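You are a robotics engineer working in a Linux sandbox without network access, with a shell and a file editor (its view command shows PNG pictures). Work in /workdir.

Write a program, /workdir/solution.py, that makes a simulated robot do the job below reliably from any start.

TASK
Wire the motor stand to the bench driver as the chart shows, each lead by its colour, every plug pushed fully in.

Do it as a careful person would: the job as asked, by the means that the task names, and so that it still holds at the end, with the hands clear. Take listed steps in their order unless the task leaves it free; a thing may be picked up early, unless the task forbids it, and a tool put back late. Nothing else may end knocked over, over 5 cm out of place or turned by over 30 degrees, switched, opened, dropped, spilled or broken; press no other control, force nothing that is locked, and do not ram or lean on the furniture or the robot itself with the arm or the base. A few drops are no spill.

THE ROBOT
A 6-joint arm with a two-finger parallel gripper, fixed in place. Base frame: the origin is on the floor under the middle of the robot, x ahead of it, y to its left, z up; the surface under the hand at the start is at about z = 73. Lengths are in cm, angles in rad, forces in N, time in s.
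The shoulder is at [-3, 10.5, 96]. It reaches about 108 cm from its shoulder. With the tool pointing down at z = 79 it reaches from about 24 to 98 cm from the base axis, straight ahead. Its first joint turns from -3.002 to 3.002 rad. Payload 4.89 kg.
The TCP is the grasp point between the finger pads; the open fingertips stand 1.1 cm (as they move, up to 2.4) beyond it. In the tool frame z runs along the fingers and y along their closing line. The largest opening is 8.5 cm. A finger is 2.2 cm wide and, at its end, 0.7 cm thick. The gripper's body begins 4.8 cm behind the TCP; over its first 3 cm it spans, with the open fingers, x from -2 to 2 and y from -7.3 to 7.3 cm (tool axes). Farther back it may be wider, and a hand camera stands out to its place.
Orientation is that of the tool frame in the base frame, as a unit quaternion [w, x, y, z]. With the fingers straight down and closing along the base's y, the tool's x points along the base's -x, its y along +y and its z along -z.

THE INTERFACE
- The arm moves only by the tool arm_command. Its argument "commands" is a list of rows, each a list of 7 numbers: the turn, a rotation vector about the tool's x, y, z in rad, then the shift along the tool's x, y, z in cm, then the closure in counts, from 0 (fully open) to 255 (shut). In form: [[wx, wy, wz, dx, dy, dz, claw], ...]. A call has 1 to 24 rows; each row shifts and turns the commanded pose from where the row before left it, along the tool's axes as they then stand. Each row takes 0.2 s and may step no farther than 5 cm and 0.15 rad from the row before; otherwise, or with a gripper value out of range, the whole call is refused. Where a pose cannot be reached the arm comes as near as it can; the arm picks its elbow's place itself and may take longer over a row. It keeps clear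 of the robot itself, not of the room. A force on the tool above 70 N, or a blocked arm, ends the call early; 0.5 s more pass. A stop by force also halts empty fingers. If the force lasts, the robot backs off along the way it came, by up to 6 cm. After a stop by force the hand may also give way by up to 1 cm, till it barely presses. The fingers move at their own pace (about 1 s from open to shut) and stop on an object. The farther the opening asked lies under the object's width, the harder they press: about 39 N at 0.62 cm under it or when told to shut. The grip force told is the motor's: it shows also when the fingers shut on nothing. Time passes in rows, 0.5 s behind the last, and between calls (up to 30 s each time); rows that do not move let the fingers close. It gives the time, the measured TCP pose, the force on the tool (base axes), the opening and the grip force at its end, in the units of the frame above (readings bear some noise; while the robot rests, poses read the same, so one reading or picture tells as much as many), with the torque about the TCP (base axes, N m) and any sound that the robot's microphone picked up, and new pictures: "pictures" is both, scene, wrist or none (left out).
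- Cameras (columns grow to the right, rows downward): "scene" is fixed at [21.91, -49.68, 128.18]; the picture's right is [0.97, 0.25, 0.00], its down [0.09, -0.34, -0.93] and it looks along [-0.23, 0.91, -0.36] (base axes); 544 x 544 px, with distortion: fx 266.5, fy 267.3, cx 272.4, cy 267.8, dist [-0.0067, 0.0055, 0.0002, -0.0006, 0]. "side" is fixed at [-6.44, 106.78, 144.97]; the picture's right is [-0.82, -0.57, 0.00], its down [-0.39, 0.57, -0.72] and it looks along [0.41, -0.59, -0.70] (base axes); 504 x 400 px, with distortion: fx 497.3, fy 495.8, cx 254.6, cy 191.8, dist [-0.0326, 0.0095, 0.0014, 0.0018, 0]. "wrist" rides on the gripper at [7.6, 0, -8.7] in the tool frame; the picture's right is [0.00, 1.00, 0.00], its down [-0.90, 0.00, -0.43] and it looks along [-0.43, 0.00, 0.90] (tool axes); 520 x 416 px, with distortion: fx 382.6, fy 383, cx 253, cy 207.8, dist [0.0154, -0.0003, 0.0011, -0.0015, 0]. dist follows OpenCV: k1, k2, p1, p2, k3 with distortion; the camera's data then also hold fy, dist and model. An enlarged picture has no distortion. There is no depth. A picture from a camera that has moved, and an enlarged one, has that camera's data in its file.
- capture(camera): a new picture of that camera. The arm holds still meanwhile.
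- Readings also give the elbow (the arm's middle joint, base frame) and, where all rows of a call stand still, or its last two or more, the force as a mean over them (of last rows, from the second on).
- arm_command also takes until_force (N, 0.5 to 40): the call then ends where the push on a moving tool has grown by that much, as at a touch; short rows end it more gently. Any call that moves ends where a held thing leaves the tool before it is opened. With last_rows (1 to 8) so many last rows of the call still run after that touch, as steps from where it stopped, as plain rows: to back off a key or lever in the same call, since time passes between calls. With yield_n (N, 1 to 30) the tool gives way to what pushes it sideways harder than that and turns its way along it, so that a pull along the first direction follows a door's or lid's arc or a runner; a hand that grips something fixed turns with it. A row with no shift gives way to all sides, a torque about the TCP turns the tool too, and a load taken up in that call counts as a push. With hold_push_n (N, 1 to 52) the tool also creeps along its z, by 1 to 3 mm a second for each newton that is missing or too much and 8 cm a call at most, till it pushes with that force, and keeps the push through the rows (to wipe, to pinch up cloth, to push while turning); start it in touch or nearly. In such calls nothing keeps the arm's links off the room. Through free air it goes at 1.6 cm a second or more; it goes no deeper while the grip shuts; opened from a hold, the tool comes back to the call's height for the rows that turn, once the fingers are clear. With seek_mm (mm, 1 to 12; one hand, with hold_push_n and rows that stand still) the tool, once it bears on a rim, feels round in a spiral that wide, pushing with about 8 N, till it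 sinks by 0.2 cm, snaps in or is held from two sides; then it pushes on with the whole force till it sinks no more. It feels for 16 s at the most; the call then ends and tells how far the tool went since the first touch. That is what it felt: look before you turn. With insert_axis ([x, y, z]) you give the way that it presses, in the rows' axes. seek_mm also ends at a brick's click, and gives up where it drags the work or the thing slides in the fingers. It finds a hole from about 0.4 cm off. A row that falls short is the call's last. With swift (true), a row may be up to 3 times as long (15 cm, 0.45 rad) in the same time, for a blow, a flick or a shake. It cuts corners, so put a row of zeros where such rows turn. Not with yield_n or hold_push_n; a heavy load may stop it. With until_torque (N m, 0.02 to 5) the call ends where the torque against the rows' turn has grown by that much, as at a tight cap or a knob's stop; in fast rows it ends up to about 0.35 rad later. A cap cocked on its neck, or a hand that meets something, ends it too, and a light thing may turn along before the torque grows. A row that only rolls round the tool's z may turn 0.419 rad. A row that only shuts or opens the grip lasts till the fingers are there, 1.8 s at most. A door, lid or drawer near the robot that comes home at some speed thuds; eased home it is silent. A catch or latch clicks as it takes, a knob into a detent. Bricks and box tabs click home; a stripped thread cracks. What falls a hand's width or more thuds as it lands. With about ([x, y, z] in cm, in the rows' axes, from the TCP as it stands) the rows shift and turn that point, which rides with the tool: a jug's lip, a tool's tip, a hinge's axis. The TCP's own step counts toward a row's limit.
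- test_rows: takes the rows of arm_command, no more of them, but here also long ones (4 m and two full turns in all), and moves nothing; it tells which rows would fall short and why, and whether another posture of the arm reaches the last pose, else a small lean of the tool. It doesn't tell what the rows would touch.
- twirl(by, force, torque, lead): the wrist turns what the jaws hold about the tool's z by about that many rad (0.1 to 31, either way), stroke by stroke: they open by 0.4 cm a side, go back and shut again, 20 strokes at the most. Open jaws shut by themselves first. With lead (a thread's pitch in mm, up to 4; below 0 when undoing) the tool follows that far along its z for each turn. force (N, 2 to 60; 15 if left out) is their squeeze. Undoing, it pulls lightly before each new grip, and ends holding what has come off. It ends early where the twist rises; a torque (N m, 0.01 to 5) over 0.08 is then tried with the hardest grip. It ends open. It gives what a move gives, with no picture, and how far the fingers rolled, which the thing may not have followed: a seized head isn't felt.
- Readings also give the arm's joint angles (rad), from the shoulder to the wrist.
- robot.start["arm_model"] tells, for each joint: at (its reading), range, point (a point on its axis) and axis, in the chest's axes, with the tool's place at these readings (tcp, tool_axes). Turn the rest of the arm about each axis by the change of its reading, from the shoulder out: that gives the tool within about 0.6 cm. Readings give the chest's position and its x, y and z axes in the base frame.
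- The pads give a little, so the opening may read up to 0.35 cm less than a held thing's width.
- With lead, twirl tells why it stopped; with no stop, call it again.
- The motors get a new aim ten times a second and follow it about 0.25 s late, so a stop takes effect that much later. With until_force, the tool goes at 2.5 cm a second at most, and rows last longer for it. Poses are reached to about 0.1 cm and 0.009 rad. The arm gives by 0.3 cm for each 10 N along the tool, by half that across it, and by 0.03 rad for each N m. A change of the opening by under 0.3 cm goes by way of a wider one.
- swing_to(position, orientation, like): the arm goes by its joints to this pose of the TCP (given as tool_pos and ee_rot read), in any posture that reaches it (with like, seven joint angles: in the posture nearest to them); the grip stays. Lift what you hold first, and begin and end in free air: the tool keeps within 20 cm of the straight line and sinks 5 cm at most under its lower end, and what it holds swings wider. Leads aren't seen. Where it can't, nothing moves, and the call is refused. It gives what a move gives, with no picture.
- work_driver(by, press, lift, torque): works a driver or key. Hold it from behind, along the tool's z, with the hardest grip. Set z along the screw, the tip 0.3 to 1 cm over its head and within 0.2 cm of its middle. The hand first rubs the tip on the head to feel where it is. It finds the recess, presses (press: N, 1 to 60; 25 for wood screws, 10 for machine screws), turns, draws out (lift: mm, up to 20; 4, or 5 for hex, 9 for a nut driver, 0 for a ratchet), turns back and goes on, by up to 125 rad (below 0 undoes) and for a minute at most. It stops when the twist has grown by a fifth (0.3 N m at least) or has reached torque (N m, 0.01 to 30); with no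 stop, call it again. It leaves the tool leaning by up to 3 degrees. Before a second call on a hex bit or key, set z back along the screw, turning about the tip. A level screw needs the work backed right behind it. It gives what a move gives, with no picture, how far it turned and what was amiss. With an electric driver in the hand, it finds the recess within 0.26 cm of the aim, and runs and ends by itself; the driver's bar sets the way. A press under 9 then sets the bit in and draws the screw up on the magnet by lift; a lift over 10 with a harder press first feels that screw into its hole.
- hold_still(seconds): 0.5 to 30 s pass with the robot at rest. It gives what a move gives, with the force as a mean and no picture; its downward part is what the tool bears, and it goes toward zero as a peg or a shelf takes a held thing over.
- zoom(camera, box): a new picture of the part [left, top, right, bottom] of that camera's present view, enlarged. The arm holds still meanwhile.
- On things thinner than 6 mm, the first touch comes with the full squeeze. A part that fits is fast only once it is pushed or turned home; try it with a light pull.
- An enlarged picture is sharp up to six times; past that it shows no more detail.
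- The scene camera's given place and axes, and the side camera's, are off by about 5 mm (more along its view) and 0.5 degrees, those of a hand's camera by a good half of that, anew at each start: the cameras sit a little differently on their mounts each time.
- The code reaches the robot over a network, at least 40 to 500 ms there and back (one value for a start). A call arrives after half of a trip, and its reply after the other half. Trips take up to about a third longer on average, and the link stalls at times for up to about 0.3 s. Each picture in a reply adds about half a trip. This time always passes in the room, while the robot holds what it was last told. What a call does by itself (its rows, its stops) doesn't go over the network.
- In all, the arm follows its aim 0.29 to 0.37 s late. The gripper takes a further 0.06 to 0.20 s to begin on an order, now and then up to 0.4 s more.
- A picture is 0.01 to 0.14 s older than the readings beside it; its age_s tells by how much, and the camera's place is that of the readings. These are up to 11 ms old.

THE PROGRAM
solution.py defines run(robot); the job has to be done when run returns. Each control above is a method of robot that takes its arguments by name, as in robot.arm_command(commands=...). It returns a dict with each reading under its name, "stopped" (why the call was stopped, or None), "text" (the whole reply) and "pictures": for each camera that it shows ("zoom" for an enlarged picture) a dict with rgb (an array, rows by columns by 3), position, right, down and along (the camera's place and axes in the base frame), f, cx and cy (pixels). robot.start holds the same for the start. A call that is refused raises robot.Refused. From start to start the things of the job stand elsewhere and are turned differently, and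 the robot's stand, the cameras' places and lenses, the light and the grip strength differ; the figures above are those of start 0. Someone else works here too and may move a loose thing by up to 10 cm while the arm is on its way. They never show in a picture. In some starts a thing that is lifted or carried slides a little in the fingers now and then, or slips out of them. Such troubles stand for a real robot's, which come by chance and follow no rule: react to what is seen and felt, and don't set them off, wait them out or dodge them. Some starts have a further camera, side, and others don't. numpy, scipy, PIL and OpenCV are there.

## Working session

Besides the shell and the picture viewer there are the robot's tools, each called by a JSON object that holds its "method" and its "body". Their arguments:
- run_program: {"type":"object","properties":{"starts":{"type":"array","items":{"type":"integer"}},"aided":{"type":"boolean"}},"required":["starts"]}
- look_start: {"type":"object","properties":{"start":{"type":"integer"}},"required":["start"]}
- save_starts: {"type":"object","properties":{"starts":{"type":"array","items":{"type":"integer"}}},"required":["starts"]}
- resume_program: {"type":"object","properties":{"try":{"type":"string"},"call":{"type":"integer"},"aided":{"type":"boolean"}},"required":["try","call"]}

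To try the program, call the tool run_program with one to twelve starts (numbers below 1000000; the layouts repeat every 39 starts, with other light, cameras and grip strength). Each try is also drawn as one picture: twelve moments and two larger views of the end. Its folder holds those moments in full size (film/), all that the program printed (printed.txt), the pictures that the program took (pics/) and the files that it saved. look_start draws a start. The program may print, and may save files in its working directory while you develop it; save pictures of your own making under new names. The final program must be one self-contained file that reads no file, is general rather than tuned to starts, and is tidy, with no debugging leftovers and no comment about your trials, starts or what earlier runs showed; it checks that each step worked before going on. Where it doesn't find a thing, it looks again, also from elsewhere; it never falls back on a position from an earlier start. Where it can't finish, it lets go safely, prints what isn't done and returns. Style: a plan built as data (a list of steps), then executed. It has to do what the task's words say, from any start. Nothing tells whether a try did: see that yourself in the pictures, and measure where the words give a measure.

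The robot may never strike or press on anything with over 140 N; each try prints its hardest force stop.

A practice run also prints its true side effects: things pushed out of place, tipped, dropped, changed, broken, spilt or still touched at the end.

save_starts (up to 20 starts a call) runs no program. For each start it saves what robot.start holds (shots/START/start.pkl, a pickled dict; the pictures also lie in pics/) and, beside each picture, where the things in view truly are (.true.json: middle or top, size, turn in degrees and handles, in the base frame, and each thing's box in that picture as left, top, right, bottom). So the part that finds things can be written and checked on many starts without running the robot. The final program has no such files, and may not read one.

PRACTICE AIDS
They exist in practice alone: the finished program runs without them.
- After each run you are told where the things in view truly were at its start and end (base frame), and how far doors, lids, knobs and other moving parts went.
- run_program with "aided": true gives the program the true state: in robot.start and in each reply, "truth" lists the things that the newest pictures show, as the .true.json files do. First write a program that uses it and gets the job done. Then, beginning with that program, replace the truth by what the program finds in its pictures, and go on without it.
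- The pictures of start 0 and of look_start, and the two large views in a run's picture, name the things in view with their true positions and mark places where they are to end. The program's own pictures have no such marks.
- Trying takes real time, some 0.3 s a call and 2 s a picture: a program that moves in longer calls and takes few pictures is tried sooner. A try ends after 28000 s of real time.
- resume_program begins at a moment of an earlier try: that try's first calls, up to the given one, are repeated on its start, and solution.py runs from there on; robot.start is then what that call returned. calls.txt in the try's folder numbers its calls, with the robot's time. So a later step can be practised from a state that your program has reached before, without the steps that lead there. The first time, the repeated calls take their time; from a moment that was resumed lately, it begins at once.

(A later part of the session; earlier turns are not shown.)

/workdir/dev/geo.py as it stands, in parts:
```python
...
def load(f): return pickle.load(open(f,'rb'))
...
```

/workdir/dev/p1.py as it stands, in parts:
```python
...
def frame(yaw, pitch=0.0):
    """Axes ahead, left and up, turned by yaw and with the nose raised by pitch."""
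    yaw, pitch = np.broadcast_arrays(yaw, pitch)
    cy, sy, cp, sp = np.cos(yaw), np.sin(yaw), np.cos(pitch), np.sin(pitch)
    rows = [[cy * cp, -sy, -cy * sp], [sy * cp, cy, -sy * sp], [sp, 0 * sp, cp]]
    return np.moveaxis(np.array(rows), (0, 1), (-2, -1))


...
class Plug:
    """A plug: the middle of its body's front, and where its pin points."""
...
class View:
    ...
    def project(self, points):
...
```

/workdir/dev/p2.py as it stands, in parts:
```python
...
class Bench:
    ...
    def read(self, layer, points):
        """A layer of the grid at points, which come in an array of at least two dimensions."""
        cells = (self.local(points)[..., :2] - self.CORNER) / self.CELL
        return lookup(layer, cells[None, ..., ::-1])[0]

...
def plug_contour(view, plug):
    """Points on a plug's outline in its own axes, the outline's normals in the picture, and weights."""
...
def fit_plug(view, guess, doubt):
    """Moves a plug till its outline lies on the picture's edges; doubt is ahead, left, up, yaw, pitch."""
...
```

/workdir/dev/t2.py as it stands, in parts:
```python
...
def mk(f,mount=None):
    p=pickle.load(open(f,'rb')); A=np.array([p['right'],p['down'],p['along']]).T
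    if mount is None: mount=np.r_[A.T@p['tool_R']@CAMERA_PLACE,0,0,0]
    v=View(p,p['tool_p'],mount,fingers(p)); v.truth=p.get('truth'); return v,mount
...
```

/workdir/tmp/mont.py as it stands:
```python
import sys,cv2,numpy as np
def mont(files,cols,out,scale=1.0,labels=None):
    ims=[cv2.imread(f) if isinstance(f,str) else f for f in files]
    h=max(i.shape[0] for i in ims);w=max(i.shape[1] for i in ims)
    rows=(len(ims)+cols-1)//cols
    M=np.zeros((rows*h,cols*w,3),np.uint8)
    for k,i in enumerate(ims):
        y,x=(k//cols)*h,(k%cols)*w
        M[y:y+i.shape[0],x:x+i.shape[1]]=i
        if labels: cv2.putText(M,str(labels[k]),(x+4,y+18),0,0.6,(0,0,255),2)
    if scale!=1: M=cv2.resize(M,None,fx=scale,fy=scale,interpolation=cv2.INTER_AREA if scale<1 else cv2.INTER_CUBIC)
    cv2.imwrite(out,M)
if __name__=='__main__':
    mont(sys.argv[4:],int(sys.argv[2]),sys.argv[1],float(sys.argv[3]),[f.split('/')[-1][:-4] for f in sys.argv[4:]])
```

```bash
cd /workdir; cat dev/p2.py; cat dev/t2.py; cat dev/t5.py; cat dev/base.py
```

```text
# ---------------------------------------------------------------- the bench

def ramp(value, low, high):
    return np.clip((value - low) / (high - low), 0, 1)


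def tints(rgb):
    """Red and blue, each against green, on a log scale: the same in light and in shade."""
    level = np.log(rgb + 6)
    return level[..., [0, 2]] - level[..., [1]]


def lead_colours(rgb, on_bench):
    """For each pixel, how surely it shows each of COLOURS, and lastly anything but the bench."""
    tint = tints(cv2.GaussianBlur(rgb, (0, 0), 0.6))
    ground = np.median(tint[on_bench], axis=0)
    for tolerance in (0.06, 0.04):
        bare = (on_bench & (np.linalg.norm(tint - ground, axis=2) < tolerance)).astype(np.float32)[..., None]
        weight = cv2.blur(bare, (61, 61))[..., None]
        ground = (cv2.blur(tint * bare, (61, 61)) + 0.01 * ground) / (weight + 0.01)
    red, blue = np.moveaxis(tint - ground, 2, 0)
    is_green = ramp(np.minimum(-red, -blue), 0.12, 0.35)
    is_yellow = ramp(-blue, 0.3, 0.65) * ramp(red, -0.1, 0.05)
    is_blue = ramp(blue, 0.1, 0.26) * ramp(-red, -0.1, 0.0)
    is_grey = ramp(np.minimum(red, -blue), 0.025, 0.065) * ramp(np.hypot(red, blue), 0.36, 0.26)
    is_grey *= 1 - cv2.dilate(np.maximum(is_yellow, is_green).astype(np.float32), disc(2))
    layers = [is_grey, is_green, is_yellow, is_blue]
    return np.dstack(layers + [np.max(layers + [ramp(np.hypot(red, blue), 0.15, 0.35)], axis=0)])


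class Bench:
    """What is known of the bench, on a grid of cells laid out from the front of the boxes."""
    CELL = 0.1
    CORNER = np.array([-36.0, -56.0])
    SHAPE = (480, 1020)

    def __init__(self, boxes):
        self.boxes = boxes
        self.sockets = {(s.box, s.name): s for box in boxes for s in box.sockets}
        self.yaw = float(np.mean([box.yaw for box in boxes]))
        self.origin = np.mean([s.place for s in self.sockets.values()], axis=0) - SOCKET_HEIGHT * UP
        self.seated = {}
        cells = grid(np.arange(self.SHAPE[0]), np.arange(self.SHAPE[1])) * self.CELL + self.CORNER
        self.places = self.at(cells[..., 0], cells[..., 1], PLUG_RADIUS)
        self.top = (np.abs(cells[..., 0] + 10) < 9) & (np.abs(cells[..., 1]) < 22)

    @property
    def z(self):
        return self.origin[2]

    def at(self, ahead, left, up=0.0):
        return self.origin + np.stack(np.broadcast_arrays(ahead, left, up), axis=-1) @ frame(self.yaw).T

    def local(self, points):
        return (points - self.origin) @ frame(self.yaw)

    def read(self, layer, points):
        """A layer of the grid at points, which come in an array of at least two dimensions."""
        cells = (self.local(points)[..., :2] - self.CORNER) / self.CELL
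        return lookup(layer, cells[None, ..., ::-1])[0]

    def distance_to(self, mask):
        return cv2.distanceTransform((~mask).astype(np.uint8), cv2.DIST_L2, 5) * self.CELL

    def solids(self):
        """The boxes, what stands on them, the chart and the seated plugs: (origin, yaw, low, high)."""
        solids = [(self.origin, self.yaw, (BOX_DEPTH + 1, -23, 0), (30, 23, 27))]
        for box in self.boxes:
            foot, half = box.middle - SOCKET_HEIGHT * UP, box.half_width
            solids.append((foot, box.yaw, (0, -half, 0), (BOX_DEPTH, half, BOX_HEIGHT)))
            solids.append((foot, box.yaw, (1.2, 2 - half, 0), (BOX_DEPTH, half - 2, BOX_HEIGHT + 4)))
        for socket in self.seated:
            solids.append((socket.place, socket.yaw, (-PLUG_TAIL, -0.7, -0.7), (0, 0.7, 0.7)))
        return solids

    def clearance(self, points):
        """The distance from each point to the nearest solid."""
        gaps = []
        for origin, yaw, low, high in self.solids():
            local = (points - origin) @ frame(yaw)
            gaps.append(np.linalg.norm(local - np.clip(local, low, high), axis=-1))
        return np.min(gaps, axis=0)

    def overlook(self, views):
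        """Lays pictures onto the grid, each cell from the camera that sees it most steeply."""
        layers = np.zeros(self.SHAPE + (len(COLOURS) + 1,), np.float32)
        steepness = np.zeros(self.SHAPE)
        for view in views:
            free = view.unhidden()
            for origin, yaw, low, high in self.solids()[1:]:
                corners = grid(*np.transpose([np.subtract(low, 0.12), np.add(high, 0.12)])).reshape(-1, 3)
                free &= ~view.outline(origin + corners @ frame(yaw).T)
            pixels = view.project(self.places)
            seen = lookup(free, pixels) > 0.99
            on_bench = np.zeros(free.shape, np.uint8)
            columns, rows = pixels[seen & self.top].astype(int).T
            if len(rows) < 500:
                continue
            on_bench[rows, columns] = 1
            on_bench = free & (cv2.morphologyEx(on_bench, cv2.MORPH_CLOSE, disc(3)) > 0)
            steep = seen / np.linalg.norm(self.places[..., :2] - view.position[:2] + 1e-3, axis=-1)
            better = steep > steepness
            layers[better] = lookup(lead_colours(view.rgb, on_bench), pixels)[better]
            steepness[better] = steep[better]
        return Overview(self, layers, steepness > 0)

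    def learn_top(self, overview):
        """The bench's top is the convex outline of the bare surface before the boxes."""
        bare = overview.seen & (overview.anything < 0.3)
        bare = cv2.morphologyEx(bare.astype(np.uint8), cv2.MORPH_OPEN, disc(8))
        _, parts = cv2.connectedComponents(bare)
        _, wholes = cv2.connectedComponents(cv2.dilate(bare, disc(15)))
        whole = np.bincount(wholes[self.top & (bare > 0)], minlength=1).argmax()
        cells = np.argwhere((wholes == whole) & (parts > 0))[:, ::-1].astype(np.int32)
        top = np.zeros(self.SHAPE, np.uint8)
        cv2.fillConvexPoly(top, cv2.convexHull(cells), 1)
        self.top = cv2.erode(top, disc(2)) > 0


class Overview:
    """The leads on the bench, as seen at one time."""

    def __init__(self, bench, layers, seen):
        self.bench, self.seen = bench, seen
        self.anything = layers[..., -1]
        self.layers = layers

    def layer(self, colour):
        return self.layers[..., COLOURS.index(colour)] * self.bench.top

    def plugs(self, colour):
        """The loose plugs of a colour, the surest first."""
        own = self.layer(colour)
        others = np.max([self.layer(other) for other in COLOURS if other != colour], axis=0)
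        stack = np.dstack([own, others, own if colour == "grey" else self.layer("yellow")])
        thick = cv2.filter2D(own, -1, disc(5) / disc(5).sum())
        seeds = np.argwhere((thick > 0.62) & (thick == cv2.dilate(thick, disc(12))))
        tried, found = [], []
        for seed in sorted(map(tuple, seeds), key=lambda cell: -thick[cell]):
            place = self.bench.places[seed]
            if len(tried) < 10 and all(np.linalg.norm(place - other) > 1.2 for other in tried):
                tried.append(place)
                found.append(self.match_plug(colour, stack, place))
        plugs = []
        for plug in sorted(found, key=lambda p: -p.score):
            if plug.score > 0.55 and all(np.linalg.norm(plug.behind(1.5) - p.behind(1.5)) > 1.2 for p in plugs):
                plugs.append(plug)
        return plugs

    def match_plug(self, colour, stack, near):
        """The best fit of a plug's pattern with its body near a place."""
        step = Bench.CELL
        ahead, aside = np.moveaxis(grid(spread(4.8, step) - 1.5, spread(1.3, step)), 2, 0)
        pattern = np.zeros(ahead.shape + (3,), np.float32)
        for start, end, inner, outer, weights in (
                (-2.85, -0.05, 0.0, 0.55, (0.7, 0.3, 0)),       # body
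                (-3.0, 0.0, 0.75, 1.15, (-0.6, 0, 0)),          # beside the body
                (0.15, 0.75, 0.35, 0.75, (-0.3, 0, 0)),         # beside the pin
                (-4.0, -3.2, 0.45, 0.85, (-0.2, 0, 0)),         # beside the sleeve
                (-6.0, -3.0, 0.0, 0.25, (0.2, 0.1, 0)),         # cable
                (0.25, 1.25, 0.0, 0.15, (0, 0, 0.1)),           # pin
                (2.0, 3.2, 0.0, 0.45, (-0.3, 0, 0))):           # beyond the pin
            zone = (ahead > start) & (ahead < end) & (np.abs(aside) >= inner) & (np.abs(aside) < outer)
            pattern[zone] += np.array(weights) / zone.sum()
        offsets = grid(spread(4.8 + 1.5, step), spread(1.3 + 0.5, step), [0.0])[:, :, 0]

        def best_at(yaw):
            places = near + offsets @ frame(yaw).T
            score = cv2.matchTemplate(self.bench.read(stack, places), pattern, cv2.TM_CCORR)
            weight = np.exp((score - score.max()) / 0.01)
            rows, columns = ahead.shape[0] // 2, ahead.shape[1] // 2
            middle = np.average(places[rows:-rows, columns:-columns], axis=(0, 1), weights=weight)
            return Plug(colour, middle + 1.5 * heading(yaw), wrap(yaw), 0.0, float(score.max()))

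        rough = max((best_at(yaw) for yaw in np.arange(0, 2 * np.pi, 0.12)), key=lambda p: p.score)
        return max((best_at(rough.yaw + turn) for turn in spread(0.1, 0.02)), key=lambda p: p.score)


# ---------------------------------------------------------------- a plug from close by

def plug_contour(view, plug):
    """Points on a plug's outline in its own axes, the outline's normals in the picture, and weights."""
    pin = PIN_LENGTH[plug.colour]
    angles = (np.arange(8) + 0.5) * np.pi / 4
    profiles = ([(0, 0.65), (-2.7, 0.65), (-BODY_LENGTH, 0.46)],
                [(-BODY_LENGTH, 0.36), (-PLUG_TAIL, 0.27)],
                [(0, 0.21), (pin - 0.2, 0.21), (pin, 0.08)],
                [(-PLUG_TAIL, 0.25), (-PLUG_TAIL - 1, 0.35)])
    parts = [np.array([(s, r * np.cos(a), r * np.sin(a)) for s, r in profile for a in angles]) for profile in profiles]

    def pixels(points):
        return view.project(plug.front + points @ frame(plug.yaw, plug.pitch).T).astype(np.float32)

    hulls = [cv2.convexHull(pixels(part), returnPoints=False)[:, 0] for part in parts]
    outlines = [pixels(part[hull]) for part, hull in zip(parts, hulls)]
    points, normals, weights = [], [], []
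    for k in range(3):
        corners = parts[k][hulls[k]]
        for a, b in zip(corners, np.roll(corners, -1, axis=0)):
            edge = pixels(b) - pixels(a)
            lengthwise = abs(a[0] - b[0]) > 0.5
            count = int(np.ceil(np.linalg.norm(b - a) / (0.2 if lengthwise else 0.08)))
            for point in a + np.outer((np.arange(count) + 0.5) / count, b - a):
                pixel = tuple(map(float, pixels(point)))
                if all(cv2.pointPolygonTest(outlines[j], pixel, False) < 0 for j in range(4) if j != k):
                    points.append(point)
                    normals.append(np.array([edge[1], -edge[0]]) / max(np.linalg.norm(edge), 1e-6))
                    weights.append(2.0 if k == 2 and not lengthwise else 1.0)
    return np.array(points), np.array(normals), np.array(weights) / np.sum(weights)


def fit_plug(view, guess, doubt):
    """Moves a plug till its outline lies on the picture's edges; doubt is ahead, left, up, yaw, pitch."""
    points, normals, weights = plug_contour(view, guess)
    level = np.log(view.rgb.mean(axis=2, keepdims=True) + 10)
    features = np.dstack([level, 1.5 * tints(view.rgb)])
    pixels_per_cm = view.lens[0, 0] / np.linalg.norm(guess.front - view.position)
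    random = np.random.default_rng(0)
    best = np.zeros((1, 5))
    for scale, blur, count in ((1.0, 0.05, 8000), (0.25, 0.035, 3000), (0.1, 0.02, 2000), (0.03, 0.015, 1500)):
        width = max(blur * pixels_per_cm, 0.8)
        smooth = cv2.GaussianBlur(features, (0, 0), 0.7 * width)
        trials = np.vstack([best, best[random.integers(len(best), size=count)] + scale * random.normal(size=(count, 5))])
        moves = trials * doubt
        fronts = guess.front + moves[:, :3] @ frame(guess.yaw).T
        axes = frame(guess.yaw + moves[:, 3], guess.pitch + moves[:, 4])
        pixels = view.project(fronts[:, None] + points @ axes.transpose(0, 2, 1))
        contrast = np.linalg.norm(lookup(smooth, pixels + width * normals) - lookup(smooth, pixels - width * normals), axis=2)
        scores = (contrast / (contrast + 0.2)) @ weights
        order = np.argsort(0.006 * np.sum(trials ** 2, axis=1) - scores)[:40]
        best = trials[order]
    top = order[0]
    return Plug(guess.colour, fronts[top], guess.yaw + moves[top, 3], guess.pitch + moves[top, 4], float(scores[top]))

import glob,pickle,time,sys
from p1 import *
sys.path.insert(0,'../tmp')
from mont import mont
np.set_printoptions(precision=3,suppress=True,linewidth=170)
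def fingers(p,w=8.5):
    tip=1.1
    out=[]
    for s in(1,-1):
        pts=np.array([[x,s*y,z] for x in(-1.5,1.5) for y,z in((w/2-0.2,tip+0.2),(w/2+1.6,tip+0.2),(w/2-0.2,-3),(w/2+4,-3))]+[[2,s*2,-6],[-2,s*2,-6],[2,s*8,-6],[-2,s*8,-6]])
        out.append(p['tool_p']+pts@p['tool_R'].T)
    return out
def mk(f,mount=None):
    p=pickle.load(open(f,'rb')); A=np.array([p['right'],p['down'],p['along']]).T
    if mount is None: mount=np.r_[A.T@p['tool_R']@CAMERA_PLACE,0,0,0]
    v=View(p,p['tool_p'],mount,fingers(p)); v.truth=p.get('truth'); return v,mount
if __name__=='__main__':
  for d in sorted(glob.glob('../runs/008_*')):
    t=time.time(); v,m=mk(d+'/front.pkl'); B=find_boxes(v,0.); t=time.time()-t
    print(d[-8:],[(b.middle,round(b.yaw,3)) for b in B.values()],round(t,1))
    V=[mk(d+f'/{n}.pkl',m)[0] for n in('front','f1','f2','topR','topL')]
    m2,B2,e=calibrate(V,[B['driver'],B['stand']],m)
    print('   ',m2-m,[(b.middle,round(b.yaw,3)) for b in B2],round(e,2))
    pickle.dump((m2,[(b.name,b.middle,b.yaw) for b in B2]),open(d+'/cal.pk','wb'))
    w=read_chart(mk(d+'/chart.pkl')[0]); print('   ',w and {k:[n for _,n in x] for k,x in w.items()})
import t2
from t2 import *
exec(open('p2.py').read())
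def draw(ov,plugs=()):
    pal=np.array([[255,255,255],[0,200,0],[0,220,255],[255,80,0]],np.float32)
    I=np.where(ov.seen[...,None],np.where(ov.bench.top[...,None],60,30),0)+ov.anything[...,None]*np.array([0,0,90])
    L=ov.layers[...,:4]*ov.bench.top[...,None]; I=I*(1-L.max(2,keepdims=True))+L@pal
    I=np.clip(I,0,255).astype(np.uint8).copy()
    c=lambda p: tuple(((ov.bench.local(p)[:2]-Bench.CORNER)/0.1)[::-1].round().astype(int).tolist())
    for p in plugs:
        cv2.arrowedLine(I,c(p.behind(3)),c(p.behind(-1.6)),(255,0,255),1,tipLength=0.3); cv2.putText(I,f'{p.score:.2f}',tuple(np.add(c(p.front),(0,-12)).tolist()),0,0.5,(255,255,0),1)
    return I
if __name__=='__main__':
  ims=[]
  for d in sorted(glob.glob('../runs/008_*')):
    m,B=pickle.load(open(d+'/cal.pk','rb')); b=Bench([Box(*x) for x in B])
    V=[mk(d+f'/{n}.pkl',m)[0] for n in ('top',)]
    t=time.time(); ov=b.overlook(V); b.learn_top(ov); ov=b.overlook(V); t1=time.time()-t
    P=[p for c in COLOURS for p in ov.plugs(c)]; t2_=time.time()-t-t1
    E=[]
    for p in P:
        T=np.array([x['centre'] for x in V[0].truth if x['name']==p.colour+' plug']); e=(T-p.behind(0.7))@frame(p.yaw); E.append(e[np.argmin(np.linalg.norm(e,axis=1))][:2])
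    print(d[-7:],len(P),round(t1,1),round(t2_,1),np.round(E,1).tolist())
    ims.append(draw(ov,P)[60:420,100:900])
  mont(ims,2,'../tmp/m1.png',1)
import numpy as np, cv2, pickle, time
from scipy.spatial.transform import Rotation as Rot
np.set_printoptions(precision=3,suppress=True,linewidth=150)
def quat_mat(q): return Rot.from_quat([q[1],q[2],q[3],q[0]]).as_matrix()
def unit(v):
    v=np.asarray(v,float); return v/np.linalg.norm(v)
DOWN=np.diag([-1.,1,-1])
def orient(yaw,lean=0.):
    return Rot.from_euler('z',yaw).as_matrix()@Rot.from_euler('y',-lean).as_matrix()@DOWN
class Arm:
    def __init__(s,robot,claw=0):
        s.r=robot; s.claw=claw; s.take(robot.start); s.cp,s.cR=s.p.copy(),s.R.copy()
    def take(s,o):
        s.o=o; s.p=np.array(o['tool_pos']); s.R=quat_mat(o['ee_rot']); return o
    def rows(s,p0,R0,p,R,step=4.5,turn=0.14):
        w=Rot.from_matrix(R0.T@R).as_rotvec()
        n=int(max(1,np.ceil(np.linalg.norm(p-p0)/step),np.ceil(np.linalg.norm(w)/turn)))
        out=[]
        for i in range(n):
            Ri=R0@Rot.from_rotvec(w*i/n).as_matrix()
            out.append([*(w/n),*(Ri.T@(p-p0)/n),s.claw])
        return [[float(x) for x in r] for r in out]
    def go(s,p,R=None,step=4.5,still=2,**k):
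        R=s.cR if R is None else R; p=np.asarray(p,float)
        rows=s.rows(s.cp,s.cR,p,R,step)+[[0,0,0,0,0,0,s.claw]]*still
        for i in range(0,len(rows),24):
            o=s.take(s.r.arm_command(commands=rows[i:i+24],**k))
            if o['stopped']: break
        s.cp,s.cR=p,R
        extra=[l for l in o['text'].split('\n') if l.split(':')[0] not in('clock','tool_pos','ee_rot','wrist_force','torque','width','finger_force','joint angles','elbow','chest position','chest axes','mean force') and not l.startswith('joints allow')]
        print('go',np.round(p,2),'at',s.p,'rot',np.round(Rot.from_matrix(s.R@R.T).as_rotvec(),3),'F',o.get('mean force',o['wrist_force']),'T',o['torque'],'w',o['width'],o['stopped'],'t',o['clock'],extra)
        if o['stopped']: s.cp=s.p.copy()
        return o
    def grip(s,c):
        s.claw=c; o=s.take(s.r.arm_command(commands=[[0,0,0,0,0,0,c]])); print('grip',c,o['width'],o['finger_force'],o['wrist_force'],o['clock']); return o
    def snap(s,name,box=None,cam='wrist'):
        o=s.r.capture(camera=cam) if box is None else s.r.zoom(camera=cam,box=box)
        pic=o['pictures'][cam if box is None else 'zoom']
        pic['tool_p']=s.p.copy(); pic['tool_R']=s.R.copy()
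        if 'truth' in o: pic['truth']=o['truth']
        pickle.dump(pic,open(name+'.pkl','wb'))
        return o
```

```bash
cd /workdir; cat solution.py; ls runs; cat tmp/last.sh tmp/mont.py; ls runs/006_start0 runs/008_start30; cat runs/006_start0/printed.txt | head -80
```

```text
import numpy as np, cv2, pickle, time
from scipy.spatial.transform import Rotation as Rot
np.set_printoptions(precision=3,suppress=True,linewidth=150)
def quat_mat(q): return Rot.from_quat([q[1],q[2],q[3],q[0]]).as_matrix()
def unit(v):
    v=np.asarray(v,float); return v/np.linalg.norm(v)
DOWN=np.diag([-1.,1,-1])
def orient(yaw,lean=0.):
    return Rot.from_euler('z',yaw).as_matrix()@Rot.from_euler('y',-lean).as_matrix()@DOWN
class Arm:
    def __init__(s,robot,claw=0):
        s.r=robot; s.claw=claw; s.take(robot.start); s.cp,s.cR=s.p.copy(),s.R.copy()
    def take(s,o):
        s.o=o; s.p=np.array(o['tool_pos']); s.R=quat_mat(o['ee_rot']); return o
    def rows(s,p0,R0,p,R,step=4.5,turn=0.14):
        w=Rot.from_matrix(R0.T@R).as_rotvec()
        n=int(max(1,np.ceil(np.linalg.norm(p-p0)/step),np.ceil(np.linalg.norm(w)/turn)))
        out=[]
        for i in range(n):
            Ri=R0@Rot.from_rotvec(w*i/n).as_matrix()
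            out.append([*(w/n),*(Ri.T@(p-p0)/n),s.claw])
        return [[float(x) for x in r] for r in out]
    def go(s,p,R=None,step=4.5,still=2,**k):
        R=s.cR if R is None else R; p=np.asarray(p,float)
        rows=s.rows(s.cp,s.cR,p,R,step)+[[0,0,0,0,0,0,s.claw]]*still
        for i in range(0,len(rows),24):
            o=s.take(s.r.arm_command(commands=rows[i:i+24],**k))
            if o['stopped']: break
        s.cp,s.cR=p,R
        extra=[l for l in o['text'].split('\n') if l.split(':')[0] not in('clock','tool_pos','ee_rot','wrist_force','torque','width','finger_force','joint angles','elbow','chest position','chest axes','mean force') and not l.startswith('joints allow')]
        print('go',np.round(p,2),'at',s.p,'rot',np.round(Rot.from_matrix(s.R@R.T).as_rotvec(),3),'F',o.get('mean force',o['wrist_force']),'T',o['torque'],'w',o['width'],o['stopped'],'t',o['clock'],extra)
        if o['stopped']: s.cp=s.p.copy()
        return o
    def grip(s,c):
        s.claw=c; o=s.take(s.r.arm_command(commands=[[0,0,0,0,0,0,c]])); print('grip',c,o['width'],o['finger_force'],o['wrist_force'],o['clock']); return o
    def snap(s,name,box=None,cam='wrist'):
        o=s.r.capture(camera=cam) if box is None else s.r.zoom(camera=cam,box=box)
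        pic=o['pictures'][cam if box is None else 'zoom']
        pic['tool_p']=s.p.copy(); pic['tool_R']=s.R.copy()
        if 'truth' in o: pic['truth']=o['truth']
        pickle.dump(pic,open(name+'.pkl','wb'))
        return o
import builtins
def run(robot):
    global print
    a=Arm(robot,255)
    a.cp=np.array([40.4,42.2,78.75]); a.cR=orient(0)
    P=builtins.print
    print=lambda *a,**k:None
    def tr():
        o=a.snap('x',[160,200,350,394]); t=[t for t in o['truth'] if t['name']=='blue plug'][1]
        return np.round(np.array(t['centre'])-a.p,2),t['tilt'],t['centre']
    def brief(o): return (a.p,o.get('mean force',o['wrist_force']),o['clock'],o['stopped'],[l for l in o['text'].split('\n') if l.split(':')[0] not in('clock','tool_pos','ee_rot','wrist_force','torque','width','finger_force','joint angles','elbow','chest position','chest axes','mean force') and not l.startswith('joints allow') and not l.startswith('stopped')])
    for k,(dy,dz,lean) in enumerate([(0,0,0),(0.15,0,0),(0,0.2,0),(-0.2,-0.2,0),(0,0,5)]):
        R=orient(0,np.radians(lean))
        tip=np.array([44.6-0.3,42.28+dy,77.0+dz])
        p=tip-R@[-3.3,0,1.93]
        a.go(p,R); a.go(a.cp+(p-a.p))
        P('trial',dy,dz,lean,'err',a.p-p,a.o['clock'])
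        o=a.take(robot.arm_command(commands=[[0,0,0,0,0,0,255]]*3,hold_push_n=18,seek_mm=3,insert_axis=[float(x) for x in R.T@[1,0,0]]))
        P('  seek',brief(o),tr())
        a.cp=a.p.copy(); a.cR=a.R.copy()
        o=a.go(a.cp); P('  still',brief(o))
        for i in range(6 if k==0 else 0):
            o=a.go(a.cp-[0.3,0,0]); P('  pull',brief(o))
        o=a.go(a.cp-[3,0,0],step=0.4); P('  out',brief(o),tr())
        a.cp=a.p.copy()
004_start0
005_start0
006_start0
007_start0
008_start15
008_start22
008_start3
008_start30
008_start33
008_start36
008_start5
008_start6
009_start0
010_start0
#!/bin/bash
# montage of the pictures of a run: last.sh [cols] [scale] [rundir]
d=${3:-runs/$(ls /workdir/runs | tail -1)}
cd /workdir; python3 tmp/mont.py tmp/m1.png ${1:-4} ${2:-1} $(ls $d/pics/*.png | grep -v 000_)
import sys,cv2,numpy as np
def mont(files,cols,out,scale=1.0,labels=None):
    ims=[cv2.imread(f) if isinstance(f,str) else f for f in files]
    h=max(i.shape[0] for i in ims);w=max(i.shape[1] for i in ims)
    rows=(len(ims)+cols-1)//cols
    M=np.zeros((rows*h,cols*w,3),np.uint8)
    for k,i in enumerate(ims):
        y,x=(k//cols)*h,(k%cols)*w
        M[y:y+i.shape[0],x:x+i.shape[1]]=i
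        if labels: cv2.putText(M,str(labels[k]),(x+4,y+18),0,0.6,(0,0,255),2)
    if scale!=1: M=cv2.resize(M,None,fx=scale,fy=scale,interpolation=cv2.INTER_AREA if scale<1 else cv2.INTER_CUBIC)
    cv2.imwrite(out,M)
if __name__=='__main__':
    mont(sys.argv[4:],int(sys.argv[2]),sys.argv[1],float(sys.argv[3]),[f.split('/')[-1][:-4] for f in sys.argv[4:]])
runs/006_start0:
calls.txt
film.png
held0.pkl
held1.pkl
held1z.pkl
held2.pkl
held2z.pkl
near.pkl
nearz.pkl
pre.pkl
pre2.pkl
printed.txt
s1.pkl
solution.py

runs/008_start30:
cal.pk
calls.txt
chart.pkl
f1.pkl
f2.pkl
film.png
front.pkl
printed.txt
solution.py
top.pkl
topL.pkl
topR.pkl
go [25.3 32.8 82. ] at [25.24 32.7  81.99] rot [-0.003 -0.    -0.003] F [0.17, 0.14, -0.19] T [0.01, 0.0, -0.02] w 2.51 None t 3.6 []
go [25.3 32.8 76.3] at [25.27 32.81 76.38] rot [-0.003 -0.    -0.003] F [0.2, 0.07, -0.33] T [0.01, 0.02, 0.03] w 2.51 None t 5.2 []
go [25.3 32.8 74.8] at [25.42 32.78 75.38] rot [-0.003 -0.    -0.003] F [-0.5, 0.4, 0.6] T [0.02, 0.01, -0.02] w 2.55 stopped in row 9: the force on the tool changed by as much as was asked; the commanded pose now lies on the row's line, as far along as the tool got t 7.5 ["stopped in row 9: the force on the tool changed by as much as was asked; the commanded pose now lies on the row's line, as far along as the tool got"]
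clock: 7.5
tool_pos: [25.42, 32.78, 75.38]
ee_rot: [0.001, 0.708, 0.706, -0.001]
wrist_force: [-0.5, 0.4, 0.6]
torque: [0.02, 0.01, -0.02]
width: 2.55
finger_force: 0.1
joint angles: [0.677, 0.302, 0.0, 2.499, 2.8, 1.573, 2.25]
elbow: [15.33, 9.09, 136.59]
joints allow a turn about the tool's z of: [0.698, -5.236]
chest position: [0.01, -0.02, 95.99]
chest axes: [[1.0, 0.0, 0.0], [0.0, 1.0, 0.0], [0.0, 0.0, 1.0]]
stopped in row 9: the force on the tool changed by as much as was asked; the commanded pose now lies on the row's line, as far along as the tool got
go [25.42 32.78 75.38] at [25.35 32.76 75.39] rot [-0.003 -0.    -0.003] F [0.24, 0.02, 0.11] T [0.04, 0.02, 0.01] w 2.52 None t 8.8 []
go [25.42 32.78 75.58] at [25.33 32.78 75.58] rot [-0.003 -0.    -0.003] F [0.01, 0.08, 0.17] T [0.0, -0.01, -0.02] w 2.52 None t 10.1 []
grip 255 1.21 38.9 [0.0, 0.0, -0.8] 11.4
go [25.42 32.78 81.58] at [25.34 32.67 81.6 ] rot [-0.003 -0.    -0.003] F [-0.41, -0.33, 0.42] T [0.01, 0.05, 0.03] w 1.21 None t 13.0 []
go [38.  42.2 82. ] at [38.01 42.2  82.04] rot [-0.002 -0.002 -0.002] F [0.26, 0.29, -0.37] T [-0.02, -0.03, 0.01] w 1.21 None t 16.7 []
go [40.4  42.2  78.75] at [40.31 42.26 78.83] rot [-0.002 -0.002 -0.002] F [0.74, 0.48, -0.22] T [0.02, 0.01, 0.02] w 1.21 None t 18.3 []
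```

View /workdir/start0/pics/000_side.png

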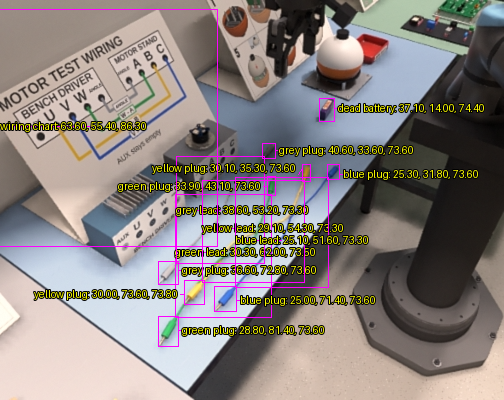

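```bash
cd /workdir/dev; python3 -c "
import pickle,glob,sys,cv2
sys.path.insert(0,'../tmp')
from mont import mont
ds=sorted(glob.glob('../runs/008_*'))
ims=[pickle.load(open(d+'/top.pkl','rb'))['rgb'][...,::-1].copy() for d in ds]
mont(ims,3,'../tmp/m1.png',1.2,[d[-7:] for d in ds])
"
```

```text
(no output)
```

View /workdir/tmp/m1.png

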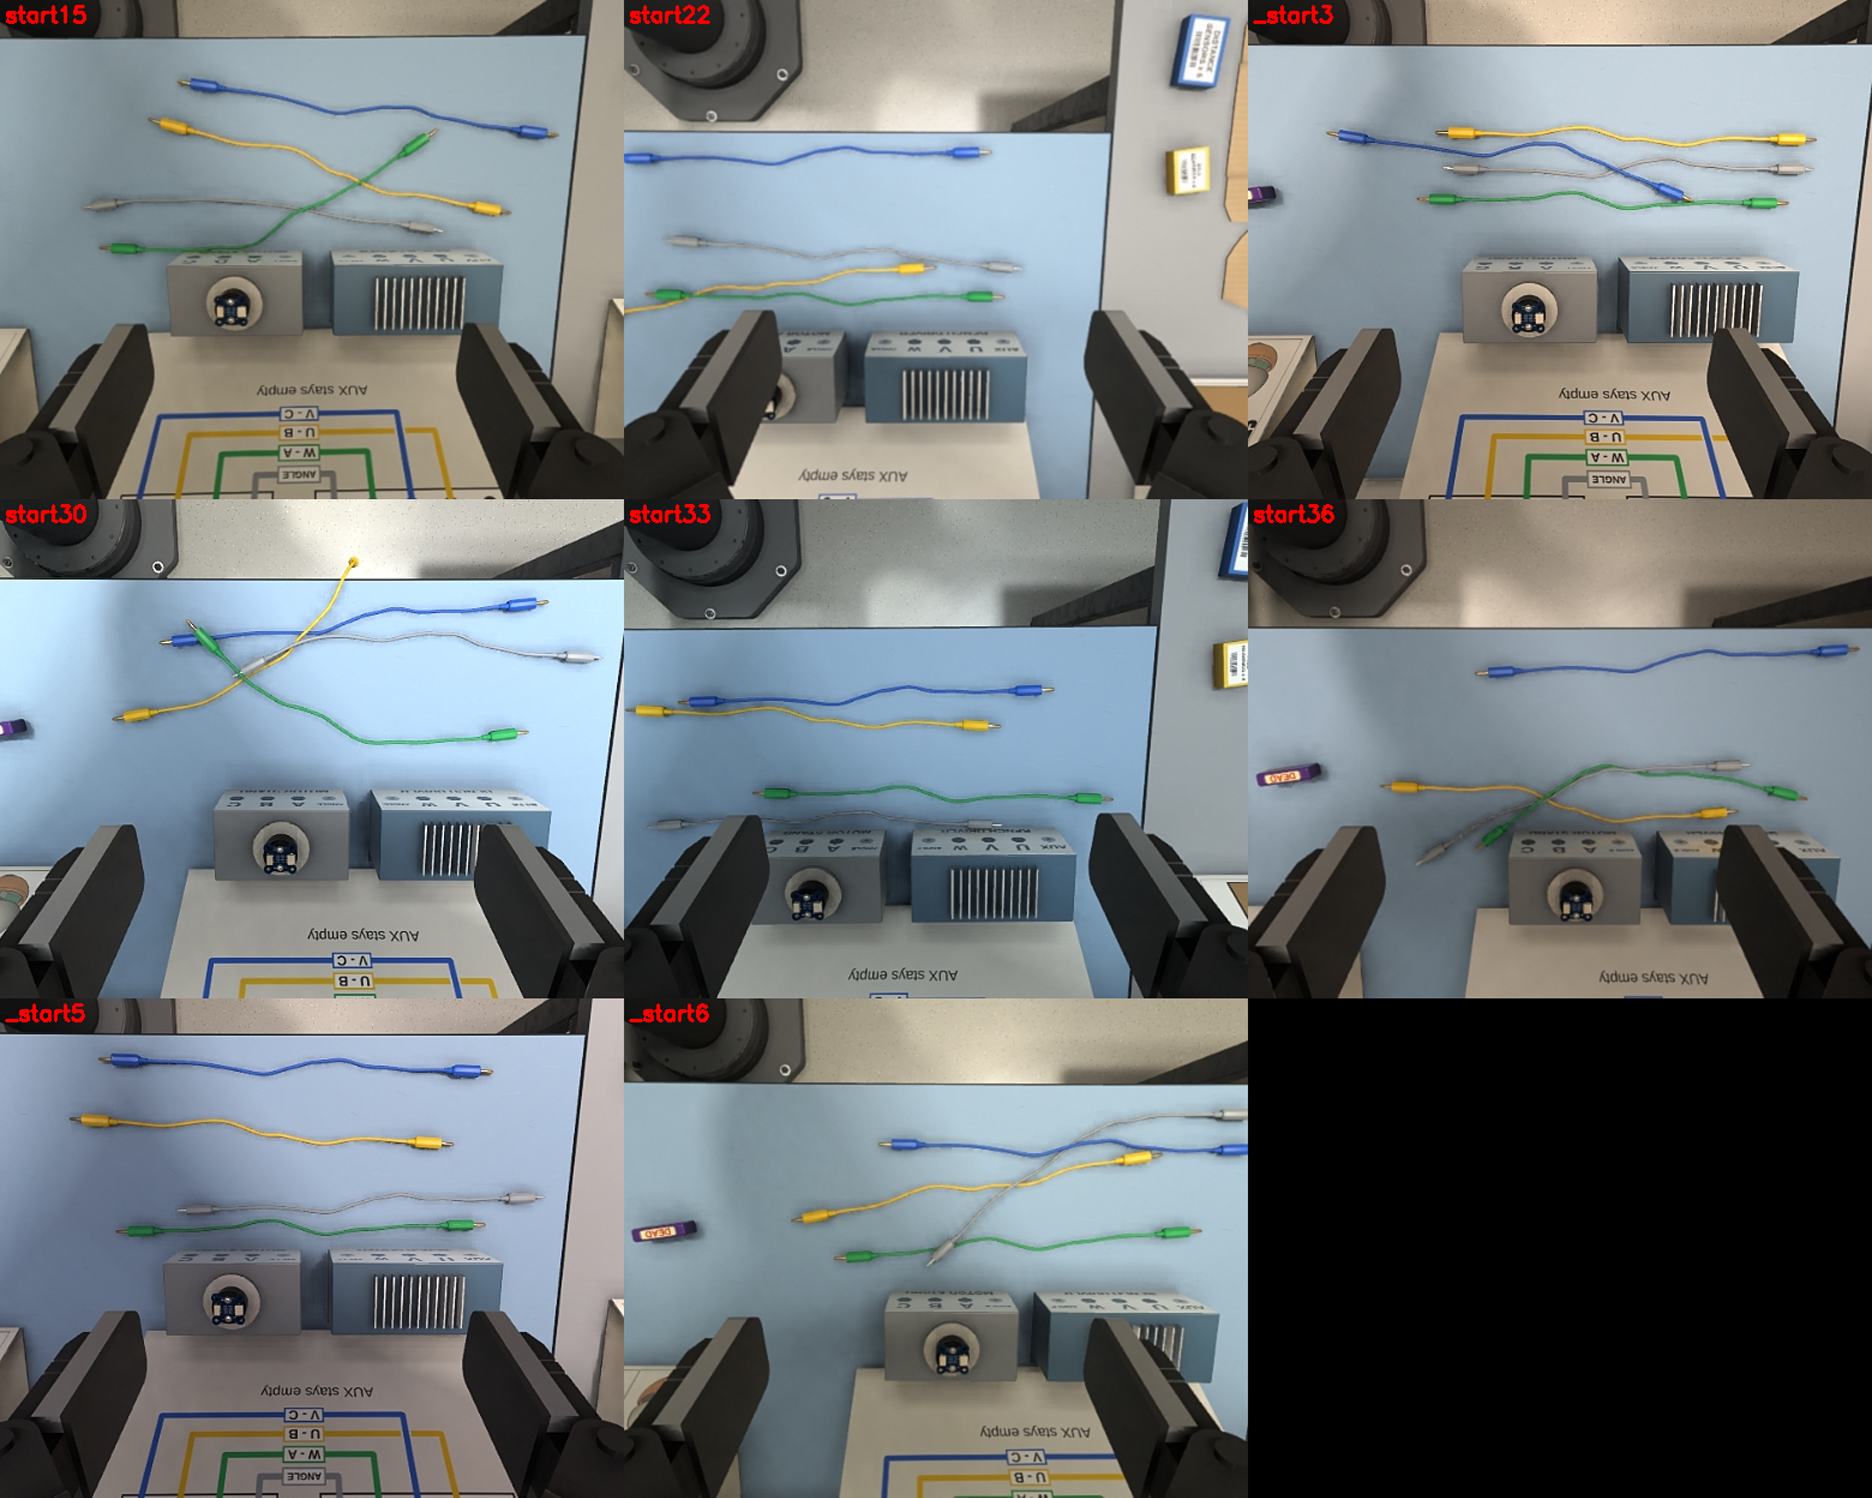

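```bash
cd /workdir/dev; cat > t6.py <<'EOF'
from t2 import *
exec(open('p2.py').read())
def drawfit(v,plug,S=2):
    I=cv2.resize(v.rgb[...,::-1].astype(np.uint8),None,fx=S,fy=S,interpolation=cv2.INTER_CUBIC)
    pts,_,_=plug_contour(v,plug)
    for p in v.project(plug.front+pts@frame(plug.yaw,plug.pitch).T): cv2.circle(I,tuple(((p+0.5)*S-0.5).round().astype(int).tolist()),1,(0,0,255),-1)
    return I
if __name__=='__main__':
  ims=[]
  for n in('nearz','held1z','held2z'):
    v,m=mk(f'../runs/006_start0/{n}.pkl'); p=pickle.load(open(f'../runs/006_start0/{n}.pkl','rb'))
    print(n,p['tool_p'],p['tool_R'].round(2).tolist(),p['f'],[t for t in (v.truth or []) if t['name']=='blue plug'])
    yaw=np.arctan2(-p['tool_R'][1,0],-p['tool_R'][0,0])
    g=Plug('blue',p['tool_p']+p['tool_R']@[-1.7,0,1.9],yaw) if n!='nearz' else Plug('blue',np.array([25.3,31.1,73.6]),-np.pi/2)
    t=time.time(); f=fit_plug(v,g,np.array([0.4,0.15,0.15,0.05,0.08]) if n!='nearz' else np.array([0.4,0.4,0.01,0.1,0.01])); print(f,(f.front-p['tool_p'])@p['tool_R'],time.time()-t)
    ims.append(drawfit(v,f,1))
  mont(ims,3,'../tmp/m1.png',1.2)
EOF
python3 t6.py
```

```text
nearz [40.31 42.26 78.83] [[-1.0, 0.0, 0.0], [0.0, 1.0, -0.0], [-0.0, -0.0, -1.0]] 1532.6 [{'name': 'blue plug', 'centre': [25.2, 72.2, 73.6], 'size': [1.2, 1.2, 4.6], 'yaw': -180.0, 'tilt': 90, 'foot_top_z': [73.0, 74.2]}, {'name': 'blue plug', 'centre': [41.3, 42.3, 76.9], 'size': [1.2, 1.2, 4.6], 'yaw': -84.0, 'tilt': 90, 'foot_top_z': [76.2, 77.5]}]
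Plug(colour='blue', front=array([25.3, 31.1, 73.6]), yaw=np.float64(-1.5707963267948966), pitch=np.float64(0.0), score=0.0) [ 14.998 -11.18    5.222] 1.1314668655395508
held1z [25.34 32.67 81.6 ] [[0.0, 1.0, -0.0], [1.0, -0.0, -0.0], [-0.0, 0.0, -1.0]] 905.5 [{'name': 'blue plug', 'centre': [25.0, 70.5, 73.6], 'size': [1.2, 1.2, 4.6], 'yaw': -114.0, 'tilt': 90, 'foot_top_z': [73.0, 74.2]}, {'name': 'blue plug', 'centre': [25.3, 31.7, 79.6], 'size': [1.2, 1.2, 4.6], 'yaw': -172.0, 'tilt': 90, 'foot_top_z': [79.0, 80.2]}]
Plug(colour='blue', front=array([25.457, 30.931, 79.325]), yaw=np.float64(-1.5674402980351658), pitch=np.float64(0.005105702722112245), score=0.5586737220260231) [-1.732  0.122  2.28 ] 0.30423617362976074
held2z [38.01 42.2  82.04] [[-1.0, 0.0, 0.0], [0.0, 1.0, -0.0], [-0.0, -0.0, -1.0]] 1532.6 [{'name': 'blue plug', 'centre': [24.7, 72.2, 73.6], 'size': [1.2, 1.2, 4.6], 'yaw': 175.0, 'tilt': 90, 'foot_top_z': [72.8, 74.5]}, {'name': 'blue plug', 'centre': [39.0, 42.2, 80.1], 'size': [1.2, 1.2, 4.6], 'yaw': -84.0, 'tilt': 90, 'foot_top_z': [79.5, 80.7]}]
Plug(colour='blue', front=array([39.513, 42.286, 79.96 ]), yaw=np.float64(0.006917121381479208), pitch=np.float64(0.024561700594438837), score=0.3170968527143651) [-1.499  0.093  2.082] 0.3242032527923584
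```

View /workdir/tmp/m1.png

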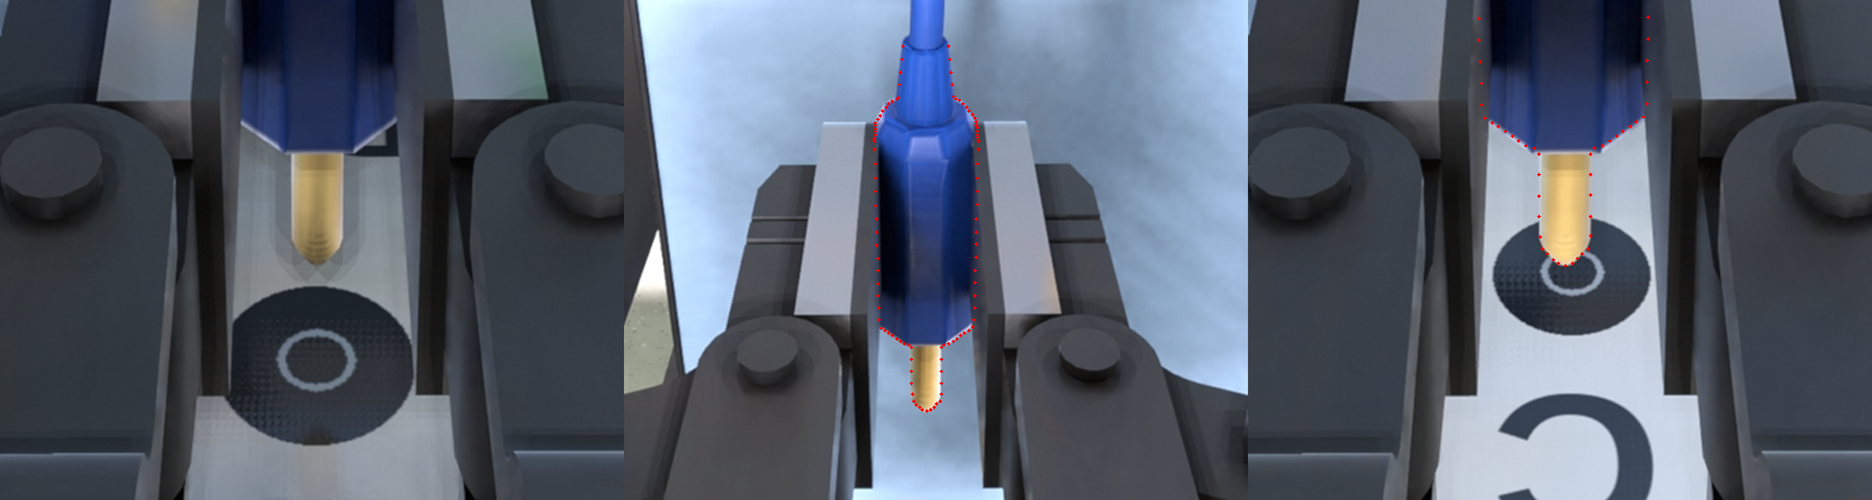

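```bash
cd /workdir; python3 - <<'EOF'
import pickle,json,glob,numpy as np
np.set_printoptions(precision=1,suppress=True,linewidth=170)
s=pickle.load(open('shots/0/start.pkl','rb')); print(s.keys()); print(s['arm_model']); print({k:v for k,v in s['pictures']['wrist'].items() if k!='rgb'})
for k in range(39):
    s=pickle.load(open(f'shots/{k}/start.pkl','rb'))
    T={}
    for f in glob.glob(f'shots/{k}/pics/*.true.json'):
        J=json.load(open(f)); J=J if isinstance(J,list) else J.get('things',J)
        for t in J: T[(t['name'],tuple(t.get('centre',t.get('top',[0]))))]=t
    ch=[np.array(c) for n,c in T if 'chart' in n]
    if not ch: print(k,'no chart'); continue
    o=ch[0]-[63.6-44.6,55.4-58.2,0]; o[2]=73
    P=[(n[:3],*(np.array(c)-o)[:2].round().astype(int).tolist()) for n,c in T if 'plug' in n and (c[0]-o[0]>-7.5 or c[0]-o[0]<-23.5)]
    w=s['pictures']['wrist']
    print(k,o[:2],np.array(s['tool_pos'])-o,w['rgb'].shape[:2],round(w['f']),sum('plug' in n for n,c in T),P)
EOF
```

```text
dict_keys(['stopped', 'text', 'clock', 'tool_pos', 'ee_rot', 'wrist_force', 'torque', 'width', 'finger_force', 'joint angles', 'elbow', 'chest position', 'chest axes', 'pictures', 'arm_model'])
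{'at': [0.70913, -0.03735, 0.0, 1.9319, 1.89473, 1.57097, 0.70791], 'range': [[-2.96706, 2.96706], [-1.65806, 1.95477], [0.0, 0.0], [0.03491, 2.86234], [-1.15192, 4.76475], [-2.96706, 2.96706], [-3.05433, 3.05433]], 'point': [[6.0, 0.0, 0.0], [-2.99, 10.47, 0.0], [-2.99, 10.47, 0.0], [4.34, -0.5, 42.47], [32.54, 23.7, 30.0], [24.27, 33.34, 30.0], [31.86, 39.85, 20.0]], 'axis': [[0.0, 0.0, 1.0], [-0.6512, 0.7589, 0.0], [0.0, 0.0, 0.0], [-0.6512, 0.7589, 0.0], [0.6512, -0.7589, 0.0], [-0.7589, -0.6512, -0.0001], [0.0002, -0.0001, -1.0]], 'slides': [False, False, False, False, False, False, False], 'tcp': [31.87, 39.85, 5.8], 'tool_axes': [[-1.0, -0.0013, -0.0002], [-0.0013, 1.0, -0.0001], [0.0002, -0.0001, -1.0]]}
{'position': array([ 24.2,  39.8, 110.4]), 'right': array([-0.,  1., -0.]), 'down': array([0.9, 0. , 0.4]), 'along': array([ 0.4, -0. , -0.9]), 'f': 382.6, 'cx': 253.0, 'cy': 207.8, 'fy': 383.0, 'dist': array([ 0., -0.,  0., -0.,  0.]), 'model': 'radial', 'age_s': 0.128}
0 [44.6 58.2] [-12.8 -18.3  28.8] (416, 520) 383 8 [('gre', -4, -25)]
1 no chart
2 no chart
3 [44.9 64.6] [  6.8 -28.1  38.5] (416, 520) 383 8 [('gre', -7, 16), ('gre', -7, -23)]
4 [45.  58.5] [-12.1 -15.6  36.7] (416, 520) 383 8 [('gre', -3, 22), ('gre', -5, -18)]
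5 no chart
6 no chart
7 no chart
8 [45.1 58.5] [  0.1 -22.1  36.2] (416, 520) 383 8 [('gre', -3, 9), ('gre', -2, -30), ('gre', -7, -24)]
9 no chart
10 no chart
11 no chart
12 no chart
13 [45.4 59.3] [-15.8  -8.8  31. ] (416, 520) 383 8 [('gre', -5, 17), ('gre', -7, -22), ('yel', -4, -32)]
14 no chart
15 no chart
16 no chart
17 no chart
18 no chart
19 [45.4 59.3] [  8.3 -26.1  30. ] (416, 520) 383 8 [('gre', -5, 18), ('gre', -4, -22)]
20 [55.1 59.8] [-12.4 -11.7  34.8] (416, 520) 383 8 [('gre', -6, 10), ('gre', -6, -29), ('gre', -2, -29), ('yel', -4, 22)]
21 no chart
22 no chart
23 no chart
24 no chart
25 no chart
26 no chart
27 no chart
28 no chart
29 no chart
30 no chart
31 [45.8 58.6] [ -0.6 -17.6  30. ] (416, 520) 383 8 [('gre', -6, 23), ('gre', -4, -16), ('yel', -5, -29)]
32 no chart
33 no chart
34 no chart
35 no chart
36 no chart
37 [45.1 58.7] [ -3.1 -24.7  37.4] (416, 520) 383 8 [('gre', -4, 13), ('gre', -6, -26)]
38 [45.4 59.3] [  1.2 -28.5  38.7] (416, 520) 383 8 [('gre', -4, 11), ('gre', -2, -28)]
```

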